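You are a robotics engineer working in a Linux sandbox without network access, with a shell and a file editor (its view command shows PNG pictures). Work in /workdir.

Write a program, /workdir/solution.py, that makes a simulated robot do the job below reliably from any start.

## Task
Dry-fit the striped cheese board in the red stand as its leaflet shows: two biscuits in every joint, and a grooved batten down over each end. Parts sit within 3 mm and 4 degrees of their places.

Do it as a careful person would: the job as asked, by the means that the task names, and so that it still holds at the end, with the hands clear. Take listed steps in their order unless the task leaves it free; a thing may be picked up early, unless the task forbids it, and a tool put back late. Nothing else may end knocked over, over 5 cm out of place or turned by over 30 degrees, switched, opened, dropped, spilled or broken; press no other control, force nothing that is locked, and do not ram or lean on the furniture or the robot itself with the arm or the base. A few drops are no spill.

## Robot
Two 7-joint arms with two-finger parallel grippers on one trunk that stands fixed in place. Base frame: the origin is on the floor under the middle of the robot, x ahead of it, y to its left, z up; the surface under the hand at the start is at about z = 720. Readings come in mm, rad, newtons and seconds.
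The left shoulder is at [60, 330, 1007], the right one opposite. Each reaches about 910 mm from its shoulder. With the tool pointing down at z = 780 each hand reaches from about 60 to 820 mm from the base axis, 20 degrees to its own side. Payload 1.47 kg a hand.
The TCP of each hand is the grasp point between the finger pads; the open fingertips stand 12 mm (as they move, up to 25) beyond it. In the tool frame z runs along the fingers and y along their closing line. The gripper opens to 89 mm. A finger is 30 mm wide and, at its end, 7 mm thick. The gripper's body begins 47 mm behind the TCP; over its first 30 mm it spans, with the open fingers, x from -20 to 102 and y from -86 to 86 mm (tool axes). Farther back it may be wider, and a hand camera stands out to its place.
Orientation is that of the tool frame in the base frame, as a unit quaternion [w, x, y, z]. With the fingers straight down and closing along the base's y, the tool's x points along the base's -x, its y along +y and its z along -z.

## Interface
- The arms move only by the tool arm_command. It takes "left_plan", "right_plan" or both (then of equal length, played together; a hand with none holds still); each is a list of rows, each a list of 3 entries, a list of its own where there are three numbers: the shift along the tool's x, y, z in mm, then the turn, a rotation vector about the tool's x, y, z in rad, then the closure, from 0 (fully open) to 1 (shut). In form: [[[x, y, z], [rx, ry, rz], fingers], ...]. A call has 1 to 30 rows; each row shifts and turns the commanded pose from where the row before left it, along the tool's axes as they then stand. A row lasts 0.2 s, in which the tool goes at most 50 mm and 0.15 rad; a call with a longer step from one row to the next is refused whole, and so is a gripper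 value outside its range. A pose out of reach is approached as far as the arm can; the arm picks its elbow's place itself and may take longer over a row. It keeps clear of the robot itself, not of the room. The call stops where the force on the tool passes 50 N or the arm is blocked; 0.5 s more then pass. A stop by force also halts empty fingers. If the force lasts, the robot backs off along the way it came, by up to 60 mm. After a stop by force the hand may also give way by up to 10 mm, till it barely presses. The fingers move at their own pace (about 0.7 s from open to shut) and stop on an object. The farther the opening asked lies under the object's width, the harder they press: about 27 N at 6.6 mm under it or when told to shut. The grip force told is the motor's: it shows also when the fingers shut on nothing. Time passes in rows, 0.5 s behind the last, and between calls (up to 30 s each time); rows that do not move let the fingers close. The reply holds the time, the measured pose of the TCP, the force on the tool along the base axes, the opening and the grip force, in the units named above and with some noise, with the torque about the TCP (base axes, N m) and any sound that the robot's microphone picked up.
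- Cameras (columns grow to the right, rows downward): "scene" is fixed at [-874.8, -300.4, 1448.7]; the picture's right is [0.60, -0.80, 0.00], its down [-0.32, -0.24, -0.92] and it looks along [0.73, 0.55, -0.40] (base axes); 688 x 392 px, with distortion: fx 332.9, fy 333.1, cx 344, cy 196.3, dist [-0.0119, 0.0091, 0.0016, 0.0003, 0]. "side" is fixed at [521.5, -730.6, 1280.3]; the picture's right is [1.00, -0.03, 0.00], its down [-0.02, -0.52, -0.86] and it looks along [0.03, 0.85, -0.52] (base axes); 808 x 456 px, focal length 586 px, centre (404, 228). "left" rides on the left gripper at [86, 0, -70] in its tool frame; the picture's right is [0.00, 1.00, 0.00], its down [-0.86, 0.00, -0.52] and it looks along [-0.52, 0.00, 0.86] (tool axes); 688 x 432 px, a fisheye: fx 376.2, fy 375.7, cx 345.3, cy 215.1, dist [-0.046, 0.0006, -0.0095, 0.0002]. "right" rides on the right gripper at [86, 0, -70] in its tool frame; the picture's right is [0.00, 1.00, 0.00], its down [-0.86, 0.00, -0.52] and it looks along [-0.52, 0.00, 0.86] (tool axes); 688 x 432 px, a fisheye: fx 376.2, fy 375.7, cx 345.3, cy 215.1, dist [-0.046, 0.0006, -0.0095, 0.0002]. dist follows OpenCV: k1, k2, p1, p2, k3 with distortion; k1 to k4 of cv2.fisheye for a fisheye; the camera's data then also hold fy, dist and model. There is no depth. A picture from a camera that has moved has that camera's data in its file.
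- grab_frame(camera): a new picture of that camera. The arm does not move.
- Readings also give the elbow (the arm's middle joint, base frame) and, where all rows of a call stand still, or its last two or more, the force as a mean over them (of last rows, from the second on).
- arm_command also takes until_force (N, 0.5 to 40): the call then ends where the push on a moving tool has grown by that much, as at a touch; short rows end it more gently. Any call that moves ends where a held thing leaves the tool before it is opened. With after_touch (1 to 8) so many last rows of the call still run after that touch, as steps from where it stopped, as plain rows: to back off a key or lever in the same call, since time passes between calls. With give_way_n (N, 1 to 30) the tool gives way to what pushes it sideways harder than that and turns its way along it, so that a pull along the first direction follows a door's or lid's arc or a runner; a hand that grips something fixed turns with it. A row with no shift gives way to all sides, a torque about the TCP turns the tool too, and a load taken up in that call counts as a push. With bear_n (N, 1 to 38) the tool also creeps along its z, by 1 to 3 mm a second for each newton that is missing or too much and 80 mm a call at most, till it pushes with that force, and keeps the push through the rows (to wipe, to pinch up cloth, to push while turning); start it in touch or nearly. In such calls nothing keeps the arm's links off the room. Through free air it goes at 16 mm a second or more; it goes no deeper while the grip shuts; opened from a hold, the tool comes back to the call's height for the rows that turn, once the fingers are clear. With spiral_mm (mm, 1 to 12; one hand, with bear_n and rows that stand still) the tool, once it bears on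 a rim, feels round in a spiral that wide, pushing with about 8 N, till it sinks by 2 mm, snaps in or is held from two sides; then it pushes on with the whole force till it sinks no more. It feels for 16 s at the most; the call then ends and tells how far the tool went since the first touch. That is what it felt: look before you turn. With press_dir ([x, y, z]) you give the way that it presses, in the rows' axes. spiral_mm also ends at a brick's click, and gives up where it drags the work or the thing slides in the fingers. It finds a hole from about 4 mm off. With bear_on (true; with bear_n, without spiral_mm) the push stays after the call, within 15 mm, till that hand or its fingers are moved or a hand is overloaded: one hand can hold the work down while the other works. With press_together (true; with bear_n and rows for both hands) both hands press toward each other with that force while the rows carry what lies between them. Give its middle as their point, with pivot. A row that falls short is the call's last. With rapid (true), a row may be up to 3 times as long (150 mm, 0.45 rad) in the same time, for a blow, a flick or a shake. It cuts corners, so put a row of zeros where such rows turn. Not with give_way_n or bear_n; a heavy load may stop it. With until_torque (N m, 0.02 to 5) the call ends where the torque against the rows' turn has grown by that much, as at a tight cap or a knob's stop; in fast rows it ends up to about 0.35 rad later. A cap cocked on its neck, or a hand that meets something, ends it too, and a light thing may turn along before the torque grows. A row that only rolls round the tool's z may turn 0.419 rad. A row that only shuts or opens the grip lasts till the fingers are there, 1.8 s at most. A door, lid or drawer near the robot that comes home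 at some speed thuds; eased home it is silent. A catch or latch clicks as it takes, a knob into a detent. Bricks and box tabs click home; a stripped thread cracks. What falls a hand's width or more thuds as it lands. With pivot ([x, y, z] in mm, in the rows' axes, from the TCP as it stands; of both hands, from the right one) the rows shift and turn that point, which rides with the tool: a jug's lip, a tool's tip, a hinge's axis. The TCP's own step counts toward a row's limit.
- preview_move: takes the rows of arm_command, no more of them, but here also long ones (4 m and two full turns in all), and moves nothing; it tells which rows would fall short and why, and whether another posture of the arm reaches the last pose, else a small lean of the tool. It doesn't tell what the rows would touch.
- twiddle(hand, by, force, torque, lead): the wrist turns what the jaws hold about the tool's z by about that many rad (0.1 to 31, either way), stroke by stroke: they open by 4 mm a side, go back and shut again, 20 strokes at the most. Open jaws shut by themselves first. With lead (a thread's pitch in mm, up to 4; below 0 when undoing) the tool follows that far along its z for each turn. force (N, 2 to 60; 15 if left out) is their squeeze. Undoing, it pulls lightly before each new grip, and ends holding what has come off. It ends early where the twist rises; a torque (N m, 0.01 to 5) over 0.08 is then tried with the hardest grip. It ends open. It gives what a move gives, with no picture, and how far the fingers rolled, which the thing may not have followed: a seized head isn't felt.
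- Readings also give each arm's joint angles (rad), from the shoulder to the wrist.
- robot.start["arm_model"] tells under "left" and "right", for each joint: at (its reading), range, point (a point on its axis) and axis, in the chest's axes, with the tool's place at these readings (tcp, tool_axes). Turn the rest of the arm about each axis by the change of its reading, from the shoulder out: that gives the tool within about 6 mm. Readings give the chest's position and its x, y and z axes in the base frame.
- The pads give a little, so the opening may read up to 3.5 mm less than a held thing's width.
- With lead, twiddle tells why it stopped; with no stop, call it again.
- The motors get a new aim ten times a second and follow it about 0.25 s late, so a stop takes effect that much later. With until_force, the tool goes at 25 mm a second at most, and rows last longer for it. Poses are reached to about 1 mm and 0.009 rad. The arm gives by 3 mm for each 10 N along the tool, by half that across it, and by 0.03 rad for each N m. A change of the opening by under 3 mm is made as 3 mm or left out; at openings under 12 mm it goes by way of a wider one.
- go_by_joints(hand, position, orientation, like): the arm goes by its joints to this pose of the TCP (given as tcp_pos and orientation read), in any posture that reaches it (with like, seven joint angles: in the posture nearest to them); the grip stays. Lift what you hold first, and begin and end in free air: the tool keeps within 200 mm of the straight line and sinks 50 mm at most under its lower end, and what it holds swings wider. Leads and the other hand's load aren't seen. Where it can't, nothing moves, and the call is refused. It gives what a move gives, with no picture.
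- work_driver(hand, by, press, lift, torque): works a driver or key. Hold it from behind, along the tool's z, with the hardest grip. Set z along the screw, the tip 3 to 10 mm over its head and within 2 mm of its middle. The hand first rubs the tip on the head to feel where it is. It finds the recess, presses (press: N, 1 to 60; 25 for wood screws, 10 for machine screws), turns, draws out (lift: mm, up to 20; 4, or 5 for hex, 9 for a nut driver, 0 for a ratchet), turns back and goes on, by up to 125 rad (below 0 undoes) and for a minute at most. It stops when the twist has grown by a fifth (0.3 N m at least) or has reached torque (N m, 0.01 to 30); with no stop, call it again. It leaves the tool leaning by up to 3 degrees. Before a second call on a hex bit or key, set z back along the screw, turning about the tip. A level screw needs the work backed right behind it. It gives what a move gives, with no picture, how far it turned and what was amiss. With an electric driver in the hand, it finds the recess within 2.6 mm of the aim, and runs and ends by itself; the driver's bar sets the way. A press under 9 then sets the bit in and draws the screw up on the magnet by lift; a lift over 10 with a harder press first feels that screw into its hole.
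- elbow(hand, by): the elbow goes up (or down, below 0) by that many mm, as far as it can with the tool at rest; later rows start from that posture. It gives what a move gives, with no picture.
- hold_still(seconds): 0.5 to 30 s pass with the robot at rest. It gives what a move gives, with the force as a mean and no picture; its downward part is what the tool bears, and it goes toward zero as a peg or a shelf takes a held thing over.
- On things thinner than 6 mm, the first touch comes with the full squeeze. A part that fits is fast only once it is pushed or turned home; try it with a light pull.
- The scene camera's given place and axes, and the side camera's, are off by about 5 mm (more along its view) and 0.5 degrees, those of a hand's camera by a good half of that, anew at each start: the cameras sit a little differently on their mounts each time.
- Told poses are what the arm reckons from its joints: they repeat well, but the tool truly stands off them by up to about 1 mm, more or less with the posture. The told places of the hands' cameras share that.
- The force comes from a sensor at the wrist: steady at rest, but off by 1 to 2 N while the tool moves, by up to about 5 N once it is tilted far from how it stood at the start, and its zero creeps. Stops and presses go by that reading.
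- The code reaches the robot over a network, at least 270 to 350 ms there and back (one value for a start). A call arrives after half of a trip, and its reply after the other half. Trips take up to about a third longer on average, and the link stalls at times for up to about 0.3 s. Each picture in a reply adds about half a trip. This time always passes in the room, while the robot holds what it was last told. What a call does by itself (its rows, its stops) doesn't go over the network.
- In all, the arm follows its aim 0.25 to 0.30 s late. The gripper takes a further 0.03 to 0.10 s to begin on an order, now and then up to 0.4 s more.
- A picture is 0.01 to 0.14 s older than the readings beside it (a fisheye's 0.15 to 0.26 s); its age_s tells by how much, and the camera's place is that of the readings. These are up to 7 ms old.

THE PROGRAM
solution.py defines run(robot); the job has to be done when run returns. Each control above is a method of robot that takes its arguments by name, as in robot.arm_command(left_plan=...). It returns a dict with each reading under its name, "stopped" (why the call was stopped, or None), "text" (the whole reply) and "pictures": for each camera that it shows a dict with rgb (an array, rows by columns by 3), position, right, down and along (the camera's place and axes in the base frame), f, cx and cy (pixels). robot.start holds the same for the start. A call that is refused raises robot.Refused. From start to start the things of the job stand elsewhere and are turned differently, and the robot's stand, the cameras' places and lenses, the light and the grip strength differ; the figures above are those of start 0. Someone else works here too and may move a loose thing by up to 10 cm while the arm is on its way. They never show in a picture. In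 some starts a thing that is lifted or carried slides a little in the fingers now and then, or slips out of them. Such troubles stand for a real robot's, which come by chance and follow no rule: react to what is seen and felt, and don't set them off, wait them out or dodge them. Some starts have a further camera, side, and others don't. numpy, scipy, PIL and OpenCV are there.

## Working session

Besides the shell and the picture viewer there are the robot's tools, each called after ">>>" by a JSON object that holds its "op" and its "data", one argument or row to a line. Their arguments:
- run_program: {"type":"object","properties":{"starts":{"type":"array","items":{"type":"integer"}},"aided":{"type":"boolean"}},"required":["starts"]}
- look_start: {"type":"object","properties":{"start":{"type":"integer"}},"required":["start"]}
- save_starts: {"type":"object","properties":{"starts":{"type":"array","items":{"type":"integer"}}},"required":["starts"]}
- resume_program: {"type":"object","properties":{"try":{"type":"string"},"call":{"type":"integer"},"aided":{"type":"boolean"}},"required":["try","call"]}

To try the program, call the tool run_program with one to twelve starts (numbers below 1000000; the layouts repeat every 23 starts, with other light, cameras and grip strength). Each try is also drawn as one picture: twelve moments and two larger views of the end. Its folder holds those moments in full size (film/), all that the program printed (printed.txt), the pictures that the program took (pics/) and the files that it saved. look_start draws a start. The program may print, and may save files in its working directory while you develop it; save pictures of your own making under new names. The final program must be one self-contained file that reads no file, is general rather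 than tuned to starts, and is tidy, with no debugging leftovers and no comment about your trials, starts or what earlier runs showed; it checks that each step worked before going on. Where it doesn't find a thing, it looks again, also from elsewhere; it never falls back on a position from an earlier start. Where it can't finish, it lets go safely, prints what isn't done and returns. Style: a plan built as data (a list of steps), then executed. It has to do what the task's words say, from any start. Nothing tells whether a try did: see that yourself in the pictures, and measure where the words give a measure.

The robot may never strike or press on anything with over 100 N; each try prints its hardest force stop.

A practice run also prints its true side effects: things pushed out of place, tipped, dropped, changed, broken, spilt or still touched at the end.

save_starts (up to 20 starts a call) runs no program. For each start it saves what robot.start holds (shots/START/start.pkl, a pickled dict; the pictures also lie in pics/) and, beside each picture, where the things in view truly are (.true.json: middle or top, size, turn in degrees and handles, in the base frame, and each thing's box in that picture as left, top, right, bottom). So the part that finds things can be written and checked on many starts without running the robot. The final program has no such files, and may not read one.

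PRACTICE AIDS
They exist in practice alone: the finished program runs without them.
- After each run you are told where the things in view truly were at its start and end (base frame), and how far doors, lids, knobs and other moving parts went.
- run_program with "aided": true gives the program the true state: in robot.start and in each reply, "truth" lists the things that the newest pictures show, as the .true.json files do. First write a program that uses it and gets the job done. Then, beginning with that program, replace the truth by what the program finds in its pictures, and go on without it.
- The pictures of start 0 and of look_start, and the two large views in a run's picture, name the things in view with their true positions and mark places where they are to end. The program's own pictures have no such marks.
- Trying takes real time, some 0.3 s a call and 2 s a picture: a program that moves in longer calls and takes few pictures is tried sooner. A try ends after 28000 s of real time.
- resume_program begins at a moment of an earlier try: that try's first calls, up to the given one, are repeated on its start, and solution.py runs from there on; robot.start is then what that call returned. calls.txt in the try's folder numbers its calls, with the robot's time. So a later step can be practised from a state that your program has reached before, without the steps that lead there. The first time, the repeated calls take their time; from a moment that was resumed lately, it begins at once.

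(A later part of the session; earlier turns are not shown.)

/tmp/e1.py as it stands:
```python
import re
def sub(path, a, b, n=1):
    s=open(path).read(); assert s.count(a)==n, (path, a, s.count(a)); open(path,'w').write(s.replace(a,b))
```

```bash
cd /workdir && wc -l src/*.py && ls runs | tail -8 && ls /tmp/e1.py && cat dev/all.sh && cat dev/cov.sh && cat dev/build.sh
```

```text
    37 src/00_head.py
   144 src/10_camera.py
   265 src/12_edges.py
    55 src/14_gripper.py
    80 src/16_parts.py
   246 src/20_find.py
   134 src/22_stray.py
    44 src/28_arm.py
   277 src/30_hand.py
   326 src/40_plan.py
   608 src/50_job.py
  2216 total
024_start2
024_start7
024_start8
024_start9
025_start12
025_start24
025_start29
025_start33
/tmp/e1.py
cd /workdir; (python3 dev/fake.py 0 1 2 3 4 5 6 7 8 9 10 11 > /tmp/a.txt 2>&1 &  python3 dev/fake.py 12 13 14 15 16 17 18 19 20 21 22 > /tmp/b.txt 2>&1; wait); cat /tmp/a.txt /tmp/b.txt | cut -c1-500
cd /workdir; (timeout 560 python3 dev/t45.py 1 40 t > /tmp/t.txt 2>&1 & (timeout 280 python3 dev/t45.py 1 40 s > /tmp/s.txt 2>&1; timeout 280 python3 dev/t45.py 1 60 b > /tmp/b.txt 2>&1); wait); for k in b s t; do echo $k; sed -E 's/.*://; s/\[[^]]*\]//g; s/ [0-9]+s//' /tmp/$k.txt | sort | uniq -c | tr '\n' ';' | tr -s ' '; echo; grep -v "^ok" /tmp/$k.txt | sed -E 's/\. +/ /g; s/ +/ /g' | cut -c1-130; done; cat /tmp/[bst].txt | sed -E 's/.* ([0-9]+)s$/\1/' | sort -n | tail -3 | tr '\n' ' '
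#!/bin/bash
# dev/build.sh [harness.py]
cd /workdir; cat src/*.py > solution.py; for f in "$@"; do cat $f >> solution.py; done; python3 -c "exec(open('solution.py').read())"
```

```bash
cd /workdir && cat src/22_stray.py
```

```text
# ---------------------------------------------------------------- finding parts that have fallen

def faces_of(shape, margin=0.0):
    """Points over a part's faces, or a margin outside of them, and the outward area that each stands for."""
    points, areas, half = [], [], shape.half + margin
    counts = np.clip(np.round(half / 2.5), 2, 14).astype(int)
    for axis, way in itertools.product(range(3), (1, -1)):
        lines = [[way] if k == axis else (np.arange(n) + 0.5) * 2 / n - 1 for k, n in enumerate(counts)]
        face = np.stack(np.meshgrid(*lines), -1).reshape(-1, 3) * half
        points += list(face)
        areas += [np.eye(3)[axis] * way * 4 * half.prod() / half[axis] / len(face)] * len(face)
    points, areas = np.array(points), np.array(areas)
    if shape is BISCUIT_SHAPE:
        taper = 1 - (points[:, 0] / half[0]) ** 2
        points[:, 2], areas[:, :2] = points[:, 2] * taper, areas[:, :2] * taper[:, None]
    return points, areas


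class StrayWood:
    """The wood in some pictures that the wooden things already known don't account for."""

    def __init__(self, views, wooden, solids, hollows):
        self.views, self.maps = [view.behind(wooden) for view in views], []
        self.solids, self.hollows = solids, hollows
        for view in views:
            r, b = np.moveaxis(chroma(cv2.GaussianBlur(view.rgb, (0, 0), 0.7)) - chroma(view.bench), -1, 0)
            wood = ramp(r - b, 0.1, 0.25) * (1.0 - MATERIALS["red"](r, b, None))
            wood = cv2.medianBlur((2 * wood - 1).astype(np.float32), 3)
            known = view.behind([box.grown(2.5) for box in wooden]).clear
            self.maps.append(np.where(np.isinf(known), wood, 0.0).astype(np.float32))

    def evidence(self, points):
        """For each picture: 1 where it shows such wood, -1 where it shows none, 0 where it can't tell."""
        return [cv2.remap(image, view.project(points).astype(np.float32), None, cv2.INTER_LINEAR)
                for view, image in zip(self.views, self.maps)]

    def lumps(self, area):
        """The points of each space that such wood may fill, over this area of the plan and down to near the bench."""
        grid = np.stack([PlanView.grid(BENCH_Z + height)[::2, ::2] for height in np.arange(2.0, 180.0, 5.0)])
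        evidence = np.array([self.evidence(level) for level in grid])
        labels, _ = label((evidence.min(1) > -0.3) & ((evidence > 0.3).sum(1) >= 2) & area[::2, ::2], np.ones((3, 3, 3)))
        lumps = [grid[labels == k] for k in np.unique(labels[:9])[1:]]
        return sorted([lump for lump in lumps if len(lump) >= 12], key=len)[-8:]

    def sunk(self, points):
        """For each set of points, how deep it reaches into the bench or something on it."""
        middle = points.mean((0, 1))
        radius = np.linalg.norm(points - middle, axis=-1).max()
        solids, hollows = ([box for box in boxes if box.distance(middle) < radius] for boxes in (self.solids, self.hollows))
        depth = np.max([BENCH_Z - points[..., 2], *[-box.distance(points) for box in solids]], axis=0)
        return np.min([depth, *[box.distance(points) for box in hollows]], axis=0).max(1, initial=0.0)

    def cover(self, faces, origins, turns):
        """For many poses of a part: how much such wood its outline covers in all pictures, less what else it covers,
        how much of it the pictures can tell, and the points of its faces."""
        points, areas = (np.einsum("nij,mj->nmi", turns, vectors) for vectors in faces)
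        points += origins[:, None]
        cover, told = 0.0, 0.0
        for view, evidence in zip(self.views, self.evidence(points)):
            sight = view.camera.p - points
            area = np.maximum(np.sum(areas * sight, axis=-1), 0.0) / np.linalg.norm(sight, axis=-1)
            cover, told = cover + np.sum(area * evidence, axis=1), told + np.sum(area * np.abs(evidence), axis=1)
        return cover, told, points

    def fit(self, shape, guess, spread):
        """Moves and turns a part till it best covers the wood. Returns its pose and the area covered."""
        rng, faces = np.random.default_rng(0), faces_of(shape)
        lengthwise = shape.half == shape.half.max()
        mean, scatter = np.zeros(6), np.diag(np.square([*np.where(lengthwise, 2.0, 1.0) * spread, *np.where(lengthwise, 0.25, 0.12)]))
        for _ in range(14):
            steps = rng.multivariate_normal(mean, scatter, 100)
            cover, told, points = self.cover(faces, guess.to_base(steps[:, :3]), guess.R @ turn(steps[:, 3:]))
            cover -= 0.05 * told * self.sunk(points[:, ::3])
            best = np.argsort(-cover)[:16]
            scatter = 0.3 * scatter + 0.7 * (steps[best] - mean).T @ (steps[best] - mean) / len(best)
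            mean = steps[best].mean(0)
        return guess.nudged(mean), cover.max()

    def likeness(self, shape, pose):
        """1 where there is such wood all over a part's outline and none round it."""
        (cover, told, _), (wide_cover, wide_told, _) = (self.cover(faces_of(shape, rim), pose.p[None], pose.R[None]) for rim in (0, 8))
        return (cover / (told + 50.0) - (wide_cover - cover) / (wide_told - told + 50.0)).item() / 2

    def fit_rolled(self, shape, guess, spread):
        """The best fit for any roll about the part's length."""
        along = np.eye(3)[shape.half.argmax()]
        return best_fit(self.fit(shape, guess * Pose(R=turn(along * roll)), spread) for roll in ALL_YAWS[::15])

    def find(self, shape, area):
        """The pose of a part that lies about in this area of the plan, and its likeness."""
        fits = [(None, 0.0)]
        for lump in self.lumps(area):
            middle = lump.mean(0)
            along = np.linalg.eigh(np.cov((lump - middle).T))[1][:, -1]
            if 0.4 < np.ptp(lump @ along) / (2 * shape.half.max()) < 2.0:
                R = Rotation.align_vectors([along, UP], np.roll(np.eye(3), -shape.half.argmax(), axis=0)[:2], [100, 1])[0]
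                pose, _ = self.fit_rolled(shape, Pose(middle, R.as_matrix()), 6.0)
                fits.append((pose, self.likeness(shape, pose)))
        return best_fit(fits)

    def level_fits(self, shape, rough):
        """The poses near a rough one in which a part lies squarely on the bench, the rack or the stand."""
        along = shape.half == shape.half.max()
        for z, roll in itertools.product(BENCH_Z + np.array([0.0, RACK[2], STAND[2]]), (0, math.pi / 2)):
            pose = laid_level(shape, rough * Pose(R=turn(along * roll)), z)
            if abs(pose.p[2] - rough.p[2]) < 8.0:
                yield squared(locate_resting(self.views, shape, pose, 5.0, 0.06, z + 1.0)[0], pose.p[2])

    def sharpened(self, shape, rough):
        """A rough pose moved onto the edges in the pictures."""
        def merit(pose):
            sunk = self.sunk(pose.to_base(faces_of(shape)[0])[None]).item()
            return mean_edge_strength(self.views, shape, pose) * self.likeness(shape, pose) / (1 + (sunk / 4.0) ** 2)

        rolls = (0, 22, -22, 45, -45, 67, -67, 90) if shape is BATTEN_OUTLINE else (0, 25, -25, 50, -50)
        fits = [(pose, merit(pose)) for pose in (rough, *rolled_fits(self.views, shape, rough, rolls, 4.0, 3.0))]
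        return best_fit(fits + [(pose, 1.1 * merit(pose)) for pose in self.level_fits(shape, best_fit(fits)[0])])[0]


def laid_level(shape, pose, z):
    """A part's pose if it lay squarely on a top at this height."""
    return squared(pose, z + shape.half[np.abs(pose.R[2]).argmax()])


def right_way_round(views, part):
    """Of the poses with the same outline, the one that has the part's slots or groove where the pictures show them."""
    marked = {GROOVED_BATTEN: (GROOVE_LINES, 2), BOTTOM_STAVE: (SLOT_LINES, 0), TOP_STAVE: (SLOT_LINES * [1, 1, -1], 0)}
    if part.kind not in marked:
        return part.pose
    lines, axis = marked[part.kind]
    return max((part.pose, part.pose.half_turned(axis)),
               key=lambda way: sum(contrast - 0.1 for contrast in recess_contrasts(views, way, lines)))
```

```bash
cd /workdir && cat src/50_job.py
```

```text
# ---------------------------------------------------------------- the job

# Where the hands look from: x, y, z and lean in degrees. The later rounds are for what the first doesn't show.
SURVEY_ROUNDS = [{"left": [(580, 400, 1020, 42), (580, 170, 1020, 42)], "right": [(580, -350, 1020, 42), (580, -120, 1020, 42)]},
                 {"left": [(690, 330, 1010, 36), (520, 60, 980, 30)], "right": [(690, -250, 1040, 36), (520, -250, 980, 30)]}]
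STUDY_ANGLES = [(0, 0, 62), (0, 30, 38), (0, 0, 18), (0, -30, 38)]  # azimuth, pitch and lean in degrees
SIDE_STEP = np.array([-45.0, 0.0, 0.0])  # toward the robot, to see past a held part
SEARCH = [(0, across) for across in (0, 0.9, -0.9, 1.8, -1.8, 2.7, -2.7)]  # along and across the board
BATTEN_SEARCH = [(0.4, 0), (1.8, 0), (0.4, 0.9), (0.4, -0.9), (1.8, 1), (1.8, -1), (3.0, 0), (-1.0, 0), (0.4, 1.8), (0.4, -1.8)]
SEATED, RACKED = 5.5, 3.0  # a part that misses its joint, or its slot in the rack, stops twice as high
BATTEN_STAND_OFF = 2.5
FOLLOW = 0.4  # the share of its offset across the board that a stave passes on to the next
TOLERANCE = {STAVE_SHAPE: 1.6, BISCUIT_SHAPE: 2.3, BATTEN_SHAPE: 2.2}  # beyond which a part is set right
LIKE_ENOUGH = 0.6
DRAG_PRESS = 1.5  # mm by which the arm is made to give, for about 5 N
ATTEMPTS = 12


def eased(hand, part):
    """The tool pose that brings the held part to this pose, tilted no more than the arm's reach asks for."""
    tools = [tilted(part, tilt) * hand.load.pose.inverse() for tilt in EASED]
    return next((tool for tool in tools if hand.stretch(tool) <= MOST_STRETCH), min(tools, key=hand.stretch))


def present_hold(hand):
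    """The hold that a hand has on its load."""
    return Hold(Grip(hand, hand.load.pose.inverse(), hand.grip_width, hand.origin.grip.depth, 0.0), hand.held(), 0, 0.0, 0.0)


def as_lying(load):
    """A held part turned to lie lengthwise under the tool."""
    flat = [side for side in SIDES if side.R[2, load.kind.shape.half.argmax()] == 0]
    return Part(load.kind, min(flat, key=lambda side: (side * load.pose.inverse()).R[2, 2]), True, True)


def looking_at(hand, R, point, distance):
    """The tool pose of this orientation from which the camera looks straight at a point."""
    camera = Pose(R=R) * hand.mount
    return Pose(point - camera.to_base([0, 0, distance]), R)


class Job:
    def __init__(self, robot):
        self.hands = [Hand(robot, side) for side in ("left", "right")]
        self.steps = leaflet_steps()
        self.stand, self.rack, self.holder = None, None, None
        self.slots = []  # of the rack, as boxes
        self.bare = np.zeros((len(PlanView.X), len(PlanView.Y)), bool)
        self.loose = []
        self.fitted = {}  # for each step done, its part as seen, in the stand's axes
        self.put_in = {}  # for each step whose part has gone in, the hold by which it did
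        self.doubts = []  # the places at which a part could not be taken
        self.active = None

    # The scene

    def board(self, without=None):
        """The parts that have been put in."""
        return [self.fitted.get(step, step.part).carried(self.stand) for step in self.put_in if step is not without]

    def open_steps(self):
        return [step for step in self.steps if step not in self.fitted]

    def fixtures(self):
        return [box for box in (self.stand and STAND_SHAPE.box(self.stand), self.rack, self.holder) if box]

    def obstacles(self, without=None):
        """Everything on the bench but a loose part or that of a step."""
        return self.fixtures() + [part.box for part in self.loose + self.board(without) if part is not without]

    def wooden(self, without=None):
        """The wooden things whose places are known."""
        return [part.box for part in self.loose + self.board() if part is not without]

    def stray_wood(self, views, without=None):
        hollows = [Box(self.stand.raised((STAND[2] - POCKET[2]) / 2), POCKET / 2), *self.slots]
        return StrayWood(views, self.wooden(without) + [self.holder] * bool(self.holder), self.obstacles(without), hollows)

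    def use(self, hand):
        """Makes room for this hand."""
        self.active = hand
        for other in self.hands:
            if other is not hand and other.miss(other.rest) > 20.0:
                other.retire(self.obstacles() + hand.boxes())

    def get_ready(self):
        for hand in self.hands:
            hand.retire(self.obstacles())

    def overview(self, hand, stations):
        """Views of the bench from above. The first ones also show where the camera sits on the hand."""
        self.use(hand)
        hand.open(FULL_OPENING)
        shots = []
        for *point, lean in stations:
            hand.travel(Pose(point, orientation(0, 0, math.radians(lean))), self.obstacles())
            shots.append((hand.picture(), hand.tool))
        if hand.mount is NOMINAL_MOUNT:
            mount, share = calibrate_mount([picture for picture, _ in shots])
            if share < 0.5:
                raise Mishap(f"the {hand.side} camera does not show the fingers clearly")
            hand.mount = mount
            hand.bench = PlanView(hand.view(*shots[-1])).bench
        return [hand.view(*shot).behind([part.box for part in self.board()]) for shot in shots]

    def missing(self):
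        """The kinds of the parts that are neither fitted nor known on the bench, largest first."""
        kinds = Counter(step.part.kind for step in self.open_steps()) - Counter(part.kind for part in self.loose)
        return sorted(kinds.elements(), key=lambda kind: -kind.shape.half.prod())

    def survey(self):
        """Finds the stand and the parts that are not in it yet. If any is missing, it looks again from elsewhere, and
        then for parts that have fallen."""
        views, found = [], []
        for stations in SURVEY_ROUNDS:
            for hand in sorted(self.hands, key=lambda hand: hand is not self.active):
                views += self.overview(hand, stations[hand.side])
            survey = Survey(views)
            self.bare |= survey.bare
            self.stand, self.rack = self.stand or survey.stand(), self.rack or survey.rack()
            if self.stand and self.rack:
                self.loose = found
                parts = survey.parts(self.missing(), self.rack, self.slots, self.holder, self.wooden())
                found += [part for part in parts if self.doubts_about(part) < 2]
                if not self.missing():
                    break
        if not (self.stand and self.rack):
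            raise Mishap("the stand or the biscuit rack is not to be seen")
        self.holder = self.holder or holder_of([part for part in self.loose if part.kind is GROOVED_BATTEN])
        self.slots = self.slots or [part.box.grown(1.0) for part in self.loose if part.kind is OVAL_BISCUIT]
        for kind in self.missing():
            pose, likeness = self.stray_wood(views).find(kind.shape, self.bench_area())
            if likeness > LIKE_ENOUGH:
                self.loose.append(Part(kind, pose, free=True, fallen=True))
        for part in self.loose:
            self.bare |= (part.free and not part.fallen) & (part.box.distance(PlanView.grid(part.pose.p[2])) < 30)

    def bench_area(self):
        """Where on the plan a part may lie."""
        area = cv2.morphologyEx(self.bare.astype(np.uint8), cv2.MORPH_CLOSE, np.ones((41, 41), np.uint8)) > 0
        fixtures = np.any([box.distance(PlanView.grid(box.pose.p[2])) < 30 for box in self.fixtures()], axis=0)
        return (area | fixtures) & (PlanView.X < FARTHEST_X)[:, None]

    def take_bearings(self, hand):
        """Looks closely at the stand, whose height is known, to learn how far the hand's readings are off in height."""
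        self.use(hand)
        hand.open(STAVE[1], wait=False)
        R = orientation(-hand.mirror * math.pi / 2, 0, math.radians(38))
        view = hand.look_from(looking_at(hand, R, self.stand.p, 250.0), self.obstacles())
        pose, share = locate([view.behind([part.box for part in self.loose])], STAND_SHAPE, self.stand,
                             [8, 6, 5, 0, 0, 0.015], [3, 3, 3, 0.004, 0.004, 0.008], BENCH_Z + STAND[2] - 6.0)
        if share < 0.5:
            raise Mishap("the stand is not to be seen clearly")
        hand.allow_for(pose.p[2] - self.stand.p[2])
        self.stand = squared(pose, self.stand.p[2])

    def recover(self):
        """After a mishap: empties the hand, draws it back and finds all parts anew."""
        self.clear_hand()
        self.survey()

    def clear_hand(self):
        hand = self.active
        if hand and hand.load:
            self.put_back(hand)
        elif hand:
            hand.open(hand.opening + 2 * FINGER_ROOM if hand.closure == 1.0 and hand.opening > 1.0 else hand.opening)
            hand.play([hand.within_reach(hand.aim.raised(70.0))], 20.0)

    def lay_down(self):
        """Lowers whatever a hand still holds till it touches, and lets it go."""
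        for hand in self.hands:
            if hand.load:
                hand.feel(hand.within_reach(hand.aim.raised(BENCH_Z - hand.aim.p[2])), 3.0, 8.0)
                self.let_go(hand, LIFT)

    # Taking a part

    @contextlib.contextmanager
    def doubting(self, part):
        """Notes the place if a part can't be taken there."""
        try:
            yield
        except Mishap:
            self.doubts.append(part.pose.p)
            raise

    def doubts_about(self, part):
        return sum(part.box.distance(point) < 5.0 for point in self.doubts)

    def sight(self, view, part):
        """Where a resting part is in a close picture."""
        if part.kind is GROOVED_BATTEN:
            return locate_standing_batten([view], part.pose.p, 6.0)
        shift = (min(25.0, part.kind.shape.half[0] / 3), 7.0, 7.0)
        return locate_resting([view], part.kind.shape, part.pose, shift, 0.08, part.floor)

    def look_before_taking(self, hold):
        """Looks at the part from above its grip, and tells whether it is near enough to where it was thought to be."""
        hand, part = hold.grip.hand, hold.part
        self.use(hand)
        hand.open(hold.opening, wait=False)
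        top = part.pose.p + UP * (part.box.corners()[:, 2].max() - part.pose.p[2])
        distance = 205.0 if part.kind.shape is STAVE_SHAPE else 165.0
        view = hand.look_from(looking_at(hand, hold.tool().R, top, distance), self.obstacles(), [hold.tool(LIFT), hold.tool()])
        pose, share = self.sight(view, part)
        if share < 0.45:
            raise Mishap(f"the {part.kind.name} is not where it was seen")
        turned, part.pose = np.linalg.norm(turn_between(part.pose.R, pose.R)), squared(pose, part.pose.p[2])
        return turned < 0.15

    def is_still_there(self, hold, strict):
        """Goes over the part and makes sure that nobody has moved it meanwhile."""
        hand, part = hold.grip.hand, hold.part
        hand.travel(hold.tool(hold.grip.depth + 8.0), self.obstacles())
        pose, share = locate_resting([hand.view()], part.kind.shape, part.pose, 5.0, 0.04, part.floor, whole=strict)
        return share > (0.42 if strict else 0.3) and np.linalg.norm((pose.p - part.pose.p)[:2]) < 4.0

    def take(self, hold):
        """Grips the part from above it and lifts it."""
        hand, part = hold.grip.hand, hold.part
        with self.doubting(part):
            self.grasp(hold)
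        self.loose.remove(part)
        hand.origin = hold
        hand.play([hand.aim.shifted(way_up(part, hand.aim) * hold.lift)], 12.0)

    def grasp(self, hold):
        hand, part = hold.grip.hand, hold.part
        thin = part.kind is OVAL_BISCUIT and hold.grip.depth < 1.0  # the fingertips then go down till they touch
        if hand.feel(hold.tool(-4.0 * thin), 4.0 if thin else 5.0) and not (thin and hand.miss(hold.tool(-3.0)) < 6.0):
            raise Mishap(f"the {hand.side} hand met something on its way down to the {part.kind.name}")
        hand.shut(Part(part.kind, tilted(part, hold.tilt)), hold.grip.width)

    def fetch(self, part, plan):
        """Plans a transfer of a part, looks at the part, plans again if need be, and takes it."""
        with self.doubting(part):
            for looks in range(4):
                transfer = plan()
                if transfer is None:
                    return None
                if self.look_before_taking(transfer.take) and self.is_still_there(transfer.take, strict=looks < 2):
                    break
            else:
                raise Mishap(f"the looks at the {part.kind.name} disagree")
        self.take(transfer.take)
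        return transfer

    def let_go(self, hand, depth):
        hand.open(hand.grip_width + 2 * FINGER_ROOM)
        hand.play([hand.aim.raised(depth + 12.0)], 20.0)

    # Setting a part aside

    def obstacles_at(self, step, without):
        """What will be in the way when it is this step's turn."""
        earlier = self.steps[:self.steps.index(step)]
        due = {other.part.kind for other in earlier} - {other.part.kind for other in self.steps[len(earlier):]}
        return (self.fixtures() + [other.part.carried(self.stand).box.grown([0, 6, 0]) for other in earlier]
                + [part.box for part in self.loose if part is not without and part.kind not in due])

    def plan_aside(self, takes, part, step):
        obstacles = self.obstacles(part)
        return plan_setting_aside(takes, step.part.carried(self.stand), Room(self.bare, obstacles).spots(Part(part.kind, part.pose)),
                                  self.hands, obstacles, self.obstacles_at(step, part))

    def set_aside(self, part, step):
        """Stands a part on the bench where it can be taken up for its step."""
        def plan():
            grips = fitting_grips(self.hands, part.kind) + carrying_grips(self.hands, part)
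            return self.plan_aside(best_grips(taking_holds(grips, part), self.obstacles(part)), part, step)

        transfer = self.fetch(part, plan)
        return transfer and self.set_down(transfer.put)

    def set_down(self, hold, height=15.0):
        hand, spot = hold.grip.hand, hold.part
        tool = tilted(spot, hold.tilt) * hand.load.pose.inverse()
        hand.travel(tool.raised(height), self.obstacles(), [tool])
        hand.feel(tool.raised(-6.0), 3.0, 2.0)
        moved = Part(spot.kind, squared(hand.held().pose, spot.pose.p[2]), True, spot.fallen)
        self.loose.append(moved)
        self.let_go(hand, hold.grip.depth)
        return moved

    def put_back(self, hand):
        """Puts a held biscuit back in the rack if it came from there, and any other part on the bench."""
        hold, kind = hand.origin, hand.load.kind
        self.use(hand)
        hand.play([hand.within_reach(hand.aim.raised(min(kind.travel + 20.0, 1100.0 - hand.aim.p[2])))], 12.0)
        if kind is OVAL_BISCUIT and not hold.part.fallen:
            hand.travel(eased(hand, Part(kind, hold.part.pose.raised(30.0))), self.obstacles())
            self.search(hand, hold.part, 26.0, SEARCH, RACKED)
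< truncated lines 294-336 >
...right_way_round(wood.views, part)

    def pick_up(self, hold):
        hand = hold.grip.hand
        self.use(hand)
        hand.open(hold.opening)
        hand.travel(hold.tool(LIFT), self.obstacles(), [hold.tool()])
        self.take(hold)

    def drag(self, hold, shift):
        """Sets the fingertips on a part and slides it along."""
        hand, part = hold.grip.hand, hold.part
        self.use(hand)
        hand.open(0.0)
        hand.travel(hold.tool(LIFT), self.obstacles(), [hold.tool(), hold.tool().shifted(shift)])
        if hand.feel(hold.tool(-8.0), 3.0):
            start = hand.aim.raised(-DRAG_PRESS)
            hand.play([start])
            hand.feel(start.shifted(shift), 15.0, 8.0)
            part.pose = part.pose.shifted((hand.tool.p - start.p) * [1, 1, 0])
        hand.play([hand.within_reach(hand.aim.raised(LIFT))], 12.0)

    def retrieve(self, part, place):
        """Picks a fallen part up and, unless that grip will do, passes it to the other hand. Where it lies badly for
        that, it is first laid between the hands or slid into the open. Returns the hold by which it can be fitted."""
        for _ in range(5):
            self.study(part)
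            obstacles = self.obstacles(part)
            wider = [box.grown(1.5 * self.doubts_about(part)) for box in obstacles]
            for pose in part.twins(0) if part.kind is GROOVED_BATTEN else ():
                part.pose = pose
                if transfer := plan_fitting(self.hands, part, place, wider):
                    self.pick_up(transfer.take)
                    return transfer.put
            takes = best_grips(taking_holds(rescue_grips(self.hands, part), part), wider, 8)
            if handover := plan_handover(takes, place, self.hands, self.obstacles()):
                self.pick_up(handover.take)
                return self.pass_on(handover.take.grip.hand, place)
            room = Room(self.bare, obstacles)
            if transfer := plan_laying_out(takes, room.spots(part), obstacles):
                self.pick_up(transfer.take)
                part = self.set_down(transfer.put)
            elif slide := plan_drag(self.hands, part, room, obstacles):
                self.drag(*slide)
            else:
                break
        raise Mishap(f"no hand can pick the fallen {part.kind.name} up")

    def see_offered(self, giver, grip):
        """The other hand looks twice at the part in this one. Tells whether it is about where it was assumed to be."""
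        taker, part, shape = grip.hand, giver.held(), giver.load.kind.outline
        taker.open(grip.width + 2 * FINGER_ROOM, wait=False)
        tool, views = part.pose * grip.tool, []
        for R in (turn(0.5 * unit(np.cross(giver.tool.R[:, 2], tool.R[:, 2]))) @ tool.R, tool.R):
            looking = looking_at(taker, R, tool.p, 150.0 + 0.5 * shape.half.max())
            view = taker.look_from(looking, self.obstacles() + giver.boxes(), [tool])
            views.append(view.behind([box.carried(giver.tool) for box in finger_boxes(giver.opening)]))
        pose = right_way_round(views, Part(part.kind, locate_offered(views, shape, part.pose)))
        giver.load.pose = giver.tool.inverse() * pose
        return np.linalg.norm(turn_between(pose.R, part.pose.R)) < 0.25 and np.linalg.norm(pose.p - part.pose.p) < 12.0

    def take_over(self, giver, handover):
        """The other hand grips the part that this one offers. Whichever is left without it draws back."""
        grip, tool = handover.put.grip, giver.held().pose * handover.grip.tool
        taker, part = grip.hand, Part(giver.load.kind, tool * grip.tool.inverse())
        taker.travel(backed_off(tool), self.obstacles() + giver.boxes(), [tool])
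        try:
            if taker.feel(tool, 5.0):
                raise Mishap(f"the {taker.side} hand met something on its way to the {part.kind.name}")
            taker.shut(part, grip.width)
            taker.origin = replace(giver.origin, grip=grip)
        finally:
            empty, self.active = (giver, taker) if taker.load else (taker, giver)
            empty.open((giver.grip_width if taker.load else grip.width) + 2 * FINGER_ROOM)
            empty.play([backed_off(empty.aim)], 12.0)
        self.use(taker)

    def pass_on(self, giver, place):
        """Passes the held part to the other hand. Returns the hold by which that one can fit it."""
        for _ in range(3):
            self.use(giver)
            held = present_hold(giver)
            handover = plan_handover([held], place, self.hands, self.obstacles())
            if handover is None:
                break
            giver.travel(handover.meeting * held.grip.tool, self.obstacles())
            if self.see_offered(giver, handover.grip):
                self.take_over(giver, handover)
                return handover.put
        raise Mishap(f"the {place.kind.name} could not be passed from hand to hand")

    # Fitting a part

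    def stand_in(self, view):
        """The stand's pose as this picture shows it."""
        view = view.behind([part.box for part in self.board()])
        pose, share = locate_top([view], STAND_SHAPE, self.stand, (7.0, 4.0, 0.0), 0.015, whole=False)
        return squared(pose, self.stand.p[2]) if share > 0.4 else self.stand

    def seat_in(self, view, step):
        """The stand's axes as the joint for this step has them in this picture. A biscuit goes by the stave under it;
        a stave does so in part, to keep the board from wandering off the stand's middle."""
        staves = [part.pose for part in self.fitted.values() if part.kind.shape is STAVE_SHAPE]
        if not staves or step.part.kind is GROOVED_BATTEN:
            return self.stand_in(view)
        top, expected = staves[-1], self.stand * staves[-1]
        pose, share = locate_top([view], STAVE_SHAPE, expected, 5.0, 0.025, whole=False)
        if share < 0.4:
            raise Mishap("the board is not to be seen clearly")
        follow = 1.0 if step.part.kind is OVAL_BISCUIT else FOLLOW
        return squared(pose, expected.p[2]) * top.inverse() * Pose.level([0, follow * top.p[1], 0], follow * top.yaw)

    def take_aim(self, hold, step):
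        """Looks at the held part and the board together. Returns the part at its place, as seen."""
        hand, kind, pose = hold.grip.hand, hold.part.kind, hold.part.pose
        beside = SIDE_STEP + UP * (kind.travel + 14.0)
        if kind is OVAL_BISCUIT:
            back = -hold.tool().R[:, 2] @ self.stand.R[:, 0]
            beside = UP * 55.0 + self.stand.R[:, 0] * (math.copysign(SLOT_OFFSET, back) - step.part.pose.p[0])
        way_in = [eased(hand, Part(kind, pose.raised(height))) for height in np.linspace(kind.travel + 4.0, 0, 3)]
        view = hand.look_from(pose.shifted(beside) * hand.load.pose.inverse(), self.obstacles(), way_in)
        expected = hand.held().pose
        seen, share = locate_held(view, kind.shape, expected)
        if share > 0.4:
            hand.load.pose = between_pads(hand.tool.inverse() * seen)
        if share <= 0.4 or (kind is GROOVED_BATTEN and np.linalg.norm(seen.p - expected.p) > 4.0):
            raise Mishap(f"the {kind.name} has slid in the fingers")
        return hold.part.carried(self.seat_in(view.behind([hand.held().box.grown(1.5)]), step) * self.stand.inverse())

    def lower(self, hand, goal, start, end, force):
        """Lowers the held part, feeling its way, between two heights over a pose. Returns the height it got to."""
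        hand.settle(eased(hand, Part(goal.kind, goal.pose.raised(start))), UP)
        hand.feel(eased(hand, Part(goal.kind, goal.pose.raised(end))), force, 2.0 if start - end < 30 else 5.0)
        return hand.held().pose.p[2] - goal.pose.p[2]

    def search(self, hand, goal, start, nudges, seated=SEATED):
        """Lowers the held part onto a pose, and tries a little beside it while it stops short."""
        for along, across in nudges:
            height = self.lower(hand, Part(goal.kind, goal.pose * Pose([along, across, 0])), start, -6.0, goal.kind.push)
            if height < seated:
                return True
            start = min(start, height + 5.0)
        return False

    def seat(self, hand, goal):
        """Puts the held part into its joint. A batten slides down a little off the board and closes up at the foot."""
        kind, start = goal.kind, goal.kind.travel + 4.0
        if kind is not GROOVED_BATTEN:
            return self.search(hand, goal, start, SEARCH)
        foot = POCKET[2] + 4.0
        for k, (_, across) in enumerate(SEARCH):
            off = Part(kind, goal.pose * Pose([-BATTEN_STAND_OFF - 0.5 * k, across, 0]))
            height = self.lower(hand, off, start, foot, kind.push)
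            if height < foot + 3.0:
                return self.search(hand, goal, foot, BATTEN_SEARCH)
            start = height + 5.0
        return False

    def see_fitted(self, step, aside):
        """Looks at a part that has been put in. Returns its pose and its place as seen, or None."""
        hold = self.put_in[step]
        hand, kind, meant = hold.grip.hand, hold.part.kind, hold.part
        top = meant.pose.raised(kind.shape.half[2]).p
        tool = looking_at(hand, hold.tool().R, top, 215.0 if kind.shape is STAVE_SHAPE else 170.0)
        view = hand.look_from(tool.shifted(SIDE_STEP * aside), self.obstacles())
        axes = self.seat_in(view.behind([meant.box]), step) if kind is OVAL_BISCUIT else self.stand_in(view)
        place = axes * self.stand.inverse() * meant.pose
        if kind is OVAL_BISCUIT:
            pose, share = locate([view], kind.shape, place, [4, 0.6, 0, 0, 0, 0], [3, 0.4, 0.7, 0.02, 0.02, 0.004], place.p[2] - 1.0)
        else:
            pose, share = locate_top([view], kind.shape, place, (8.0, 4.0, 4.0), 0.03)
        return (squared(pose, place.p[2]), place) if share > 0.4 else None

    def check(self, step):
        """Makes sure that a part sits in its place, and sets it right where two looks show that it doesn't."""
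        hold, kind = self.put_in[step], step.part.kind
        self.use(hold.grip.hand)
        hold.grip.hand.open(hold.grip.width + 2 * FINGER_ROOM, wait=False)
        for tries_left in (2, 1, 0):
            looks = []
            for aside in (2.0, 1.0, 1.5) if kind is OVAL_BISCUIT else (0.0, 1.0, 0.5):
                look = self.see_fitted(step, aside) if len(looks) < 2 else None
                if look:
                    seen, place = look
                    offset, twist = (seen.p - place.p) @ self.stand.R, turn_between(place.R, seen.R)
                    if abs(offset[0]) < (TOLERANCE[kind.shape] if tries_left else 3.0):
                        self.fitted[step] = Part(kind, Pose(step.part.pose.p + offset, turn(twist) @ step.part.pose.R))
                        return
                    looks.append((Part(kind, seen), offset[0]))
            if not looks or not tries_left:
                break
            self.set_right(step, *looks[0])
        raise Mishap(f"the {kind.name} is not seen in its place")

    def set_right(self, step, part, offset):
        """Takes hold of a part in the board again and moves it back along the board by its offset."""
        hold = Hold(self.put_in[step].grip, part, self.put_in[step].tilt, 0.0, 0.0)
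        hand = hold.grip.hand
        hand.travel(hold.tool(hold.grip.depth + 8.0), self.obstacles(step))
        self.grasp(hold)
        hand.play([hand.aim.raised(4.0)])
        self.lower(hand, Part(part.kind, part.pose.shifted(-offset * self.stand.R[:, 0])), 4.0, -6.0, part.kind.push)
        self.let_go(hand, hold.grip.depth)

    def fetch_for(self, step):
        """Gets a part for this step into a hand that can fit it."""
        kind, place = step.part.kind, step.part.carried(self.stand)
        parts = [part for part in self.loose if part.kind is kind]
        parts.sort(key=lambda part: part.pose.p[0] * (1 if kind is GROOVED_BATTEN else -1))
        if not parts:
            raise Mishap(f"no {kind.name} is to be seen")
        for part in parts:
            if part.fallen:
                return self.retrieve(part, place)
        transfer = None
        for part in parts:
            transfer = transfer or self.fetch(part, lambda: plan_fitting(self.hands, part, place, self.obstacles(part)))
        if transfer is None:
            part = self.set_aside(parts[0], step)
            transfer = part and self.fetch(part, lambda: plan_fitting(self.hands, part, place, self.obstacles(part)))
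        if transfer is None:
            raise Mishap(f"no hand can fit the {kind.name}")
        return transfer.put

    def insert(self, step):
        """Fetches a part for this step and puts it in. A batten that has met something needs a new grip."""
        if step.part.kind.shape is STAVE_SHAPE:
            self.bring_out_staves()
        hold = self.fetch_for(step)
        hand, kind = hold.grip.hand, step.part.kind
        for _ in range(1 if kind is GROOVED_BATTEN else 2):
            goal = self.take_aim(hold, step)
            self.put_in[step] = hold  # should it slip out now, it may well drop into its place
            if self.seat(hand, goal):
                return self.let_go(hand, hold.grip.depth)
            del self.put_in[step]
            hand.play([eased(hand, Part(kind, goal.pose.raised(kind.travel + 10.0)))], 12.0)
        raise Mishap(f"the {kind.name} does not go in")

    def fit(self, step):
        """Does a step and checks it. A part that went in counts as fallen out again if none is missing on the bench."""
        kind = step.part.kind
        if [part.kind for part in self.loose].count(kind) == [other.part.kind for other in self.open_steps()].count(kind):
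            self.put_in.pop(step, None)
        if step not in self.put_in:
            self.insert(step)
        self.check(step)


def run(robot):
    job = Job(robot)
    plan = [("bring the hands to the bench", job.get_ready),
            ("find the parts", job.survey),
            *[(f"take the {hand.side} hand's bearings", functools.partial(job.take_bearings, hand)) for hand in job.hands[::-1]],
            *[(f"fit {step.name}", functools.partial(job.fit, step)) for step in job.steps],
            ("see that the first batten has stayed in its place", functools.partial(job.check, job.steps[-2])),
            ("take the hands away", job.get_ready)]
    for done, (name, action) in enumerate(plan):
        for attempt in range(ATTEMPTS):
            try:
                if attempt:
                    job.recover()
                action()
                break
            except (Mishap, robot.Refused) as trouble:
                print(f"{name}: {trouble}")
        else:
            for last_action in (job.clear_hand, job.lay_down, job.get_ready):
                with contextlib.suppress(Mishap, robot.Refused):
                    last_action()
            print("Not done: " + "; ".join(name for name, _ in plan[done:]))
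            return
    print("The board is dry-fitted.")
```

```bash
cd /workdir && sed -n 290,340p src/50_job.py
```

```text
        hand.play([hand.within_reach(hand.aim.raised(min(kind.travel + 20.0, 1100.0 - hand.aim.p[2])))], 12.0)
        if kind is OVAL_BISCUIT and not hold.part.fallen:
            hand.travel(eased(hand, Part(kind, hold.part.pose.raised(30.0))), self.obstacles())
            self.search(hand, hold.part, 26.0, SEARCH, RACKED)
            return self.let_go(hand, hold.grip.depth)
        step, held = next(step for step in self.open_steps() if step.part.kind is kind), [present_hold(hand)]
        transfer = (kind is not OVAL_BISCUIT and self.plan_aside(held, hand.load, step)
                    or plan_laying_out(held, Room(self.bare, self.obstacles()).spots(as_lying(hand.load)), self.obstacles()))
        if not transfer and (hold.part.fallen or not hold.part.free):
            raise Mishap(f"there is no room to put the {kind.name} down")
        self.set_down(transfer.put if transfer else hold, 45.0)

    def stave_steps(self):
        """Each loose stave with the step that it is meant for: of two alike, the harder one to get goes first."""
        pairs, left = [], sorted(self.loose, key=lambda part: -part.pose.p[0])
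        for step in self.steps:
            part = next((part for part in left if part.kind is step.part.kind), None)
            if step not in self.fitted and part and part.kind.shape is STAVE_SHAPE:
                pairs.append((part, step))
                left.remove(part)
        return pairs

    def bring_out_staves(self):
        """Moves the staves that the rising board would shut in."""
        for part, step in self.stave_steps()[1:]:
            if not (part.fallen or plan_fitting(self.hands, part, step.part.carried(self.stand), self.obstacles_at(step, part))):
                self.set_aside(part, step)

    # Getting a fallen part back

    def study(self, part):
        """Locates a fallen part by looking at it closely from several sides."""
        hand = min(self.hands, key=lambda hand: np.linalg.norm(hand.shoulder - part.pose.p))
        self.use(hand)
        hand.open(FULL_OPENING, wait=False)
        shape, azimuth, views = part.kind.outline, math.atan2(*(part.pose.p - hand.shoulder)[1::-1]), []
        for yaw, pitch, lean in np.radians(STUDY_ANGLES):
            tool = looking_at(hand, orientation(azimuth + yaw, pitch, lean), part.pose.p, 130.0 + shape.half.max())
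            with contextlib.suppress(Mishap):
                views.append(hand.look_from(tool, self.obstacles()))
        wood = self.stray_wood(views, part)
        near = np.linalg.norm(PlanView.grid(part.pose.p[2]) - part.pose.p, axis=-1) < 50.0 + 1.5 * shape.half.max()
        pose, likeness = wood.find(shape, self.bench_area() & near) if len(views) > 1 else (None, 0.0)
        if likeness < LIKE_ENOUGH:
            raise Mishap(f"the fallen {part.kind.name} is not to be seen clearly")
        part.pose = wood.sharpened(shape, pose)
        part.pose = right_way_round(wood.views, part)

    def pick_up(self, hold):
        hand = hold.grip.hand
        self.use(hand)
```

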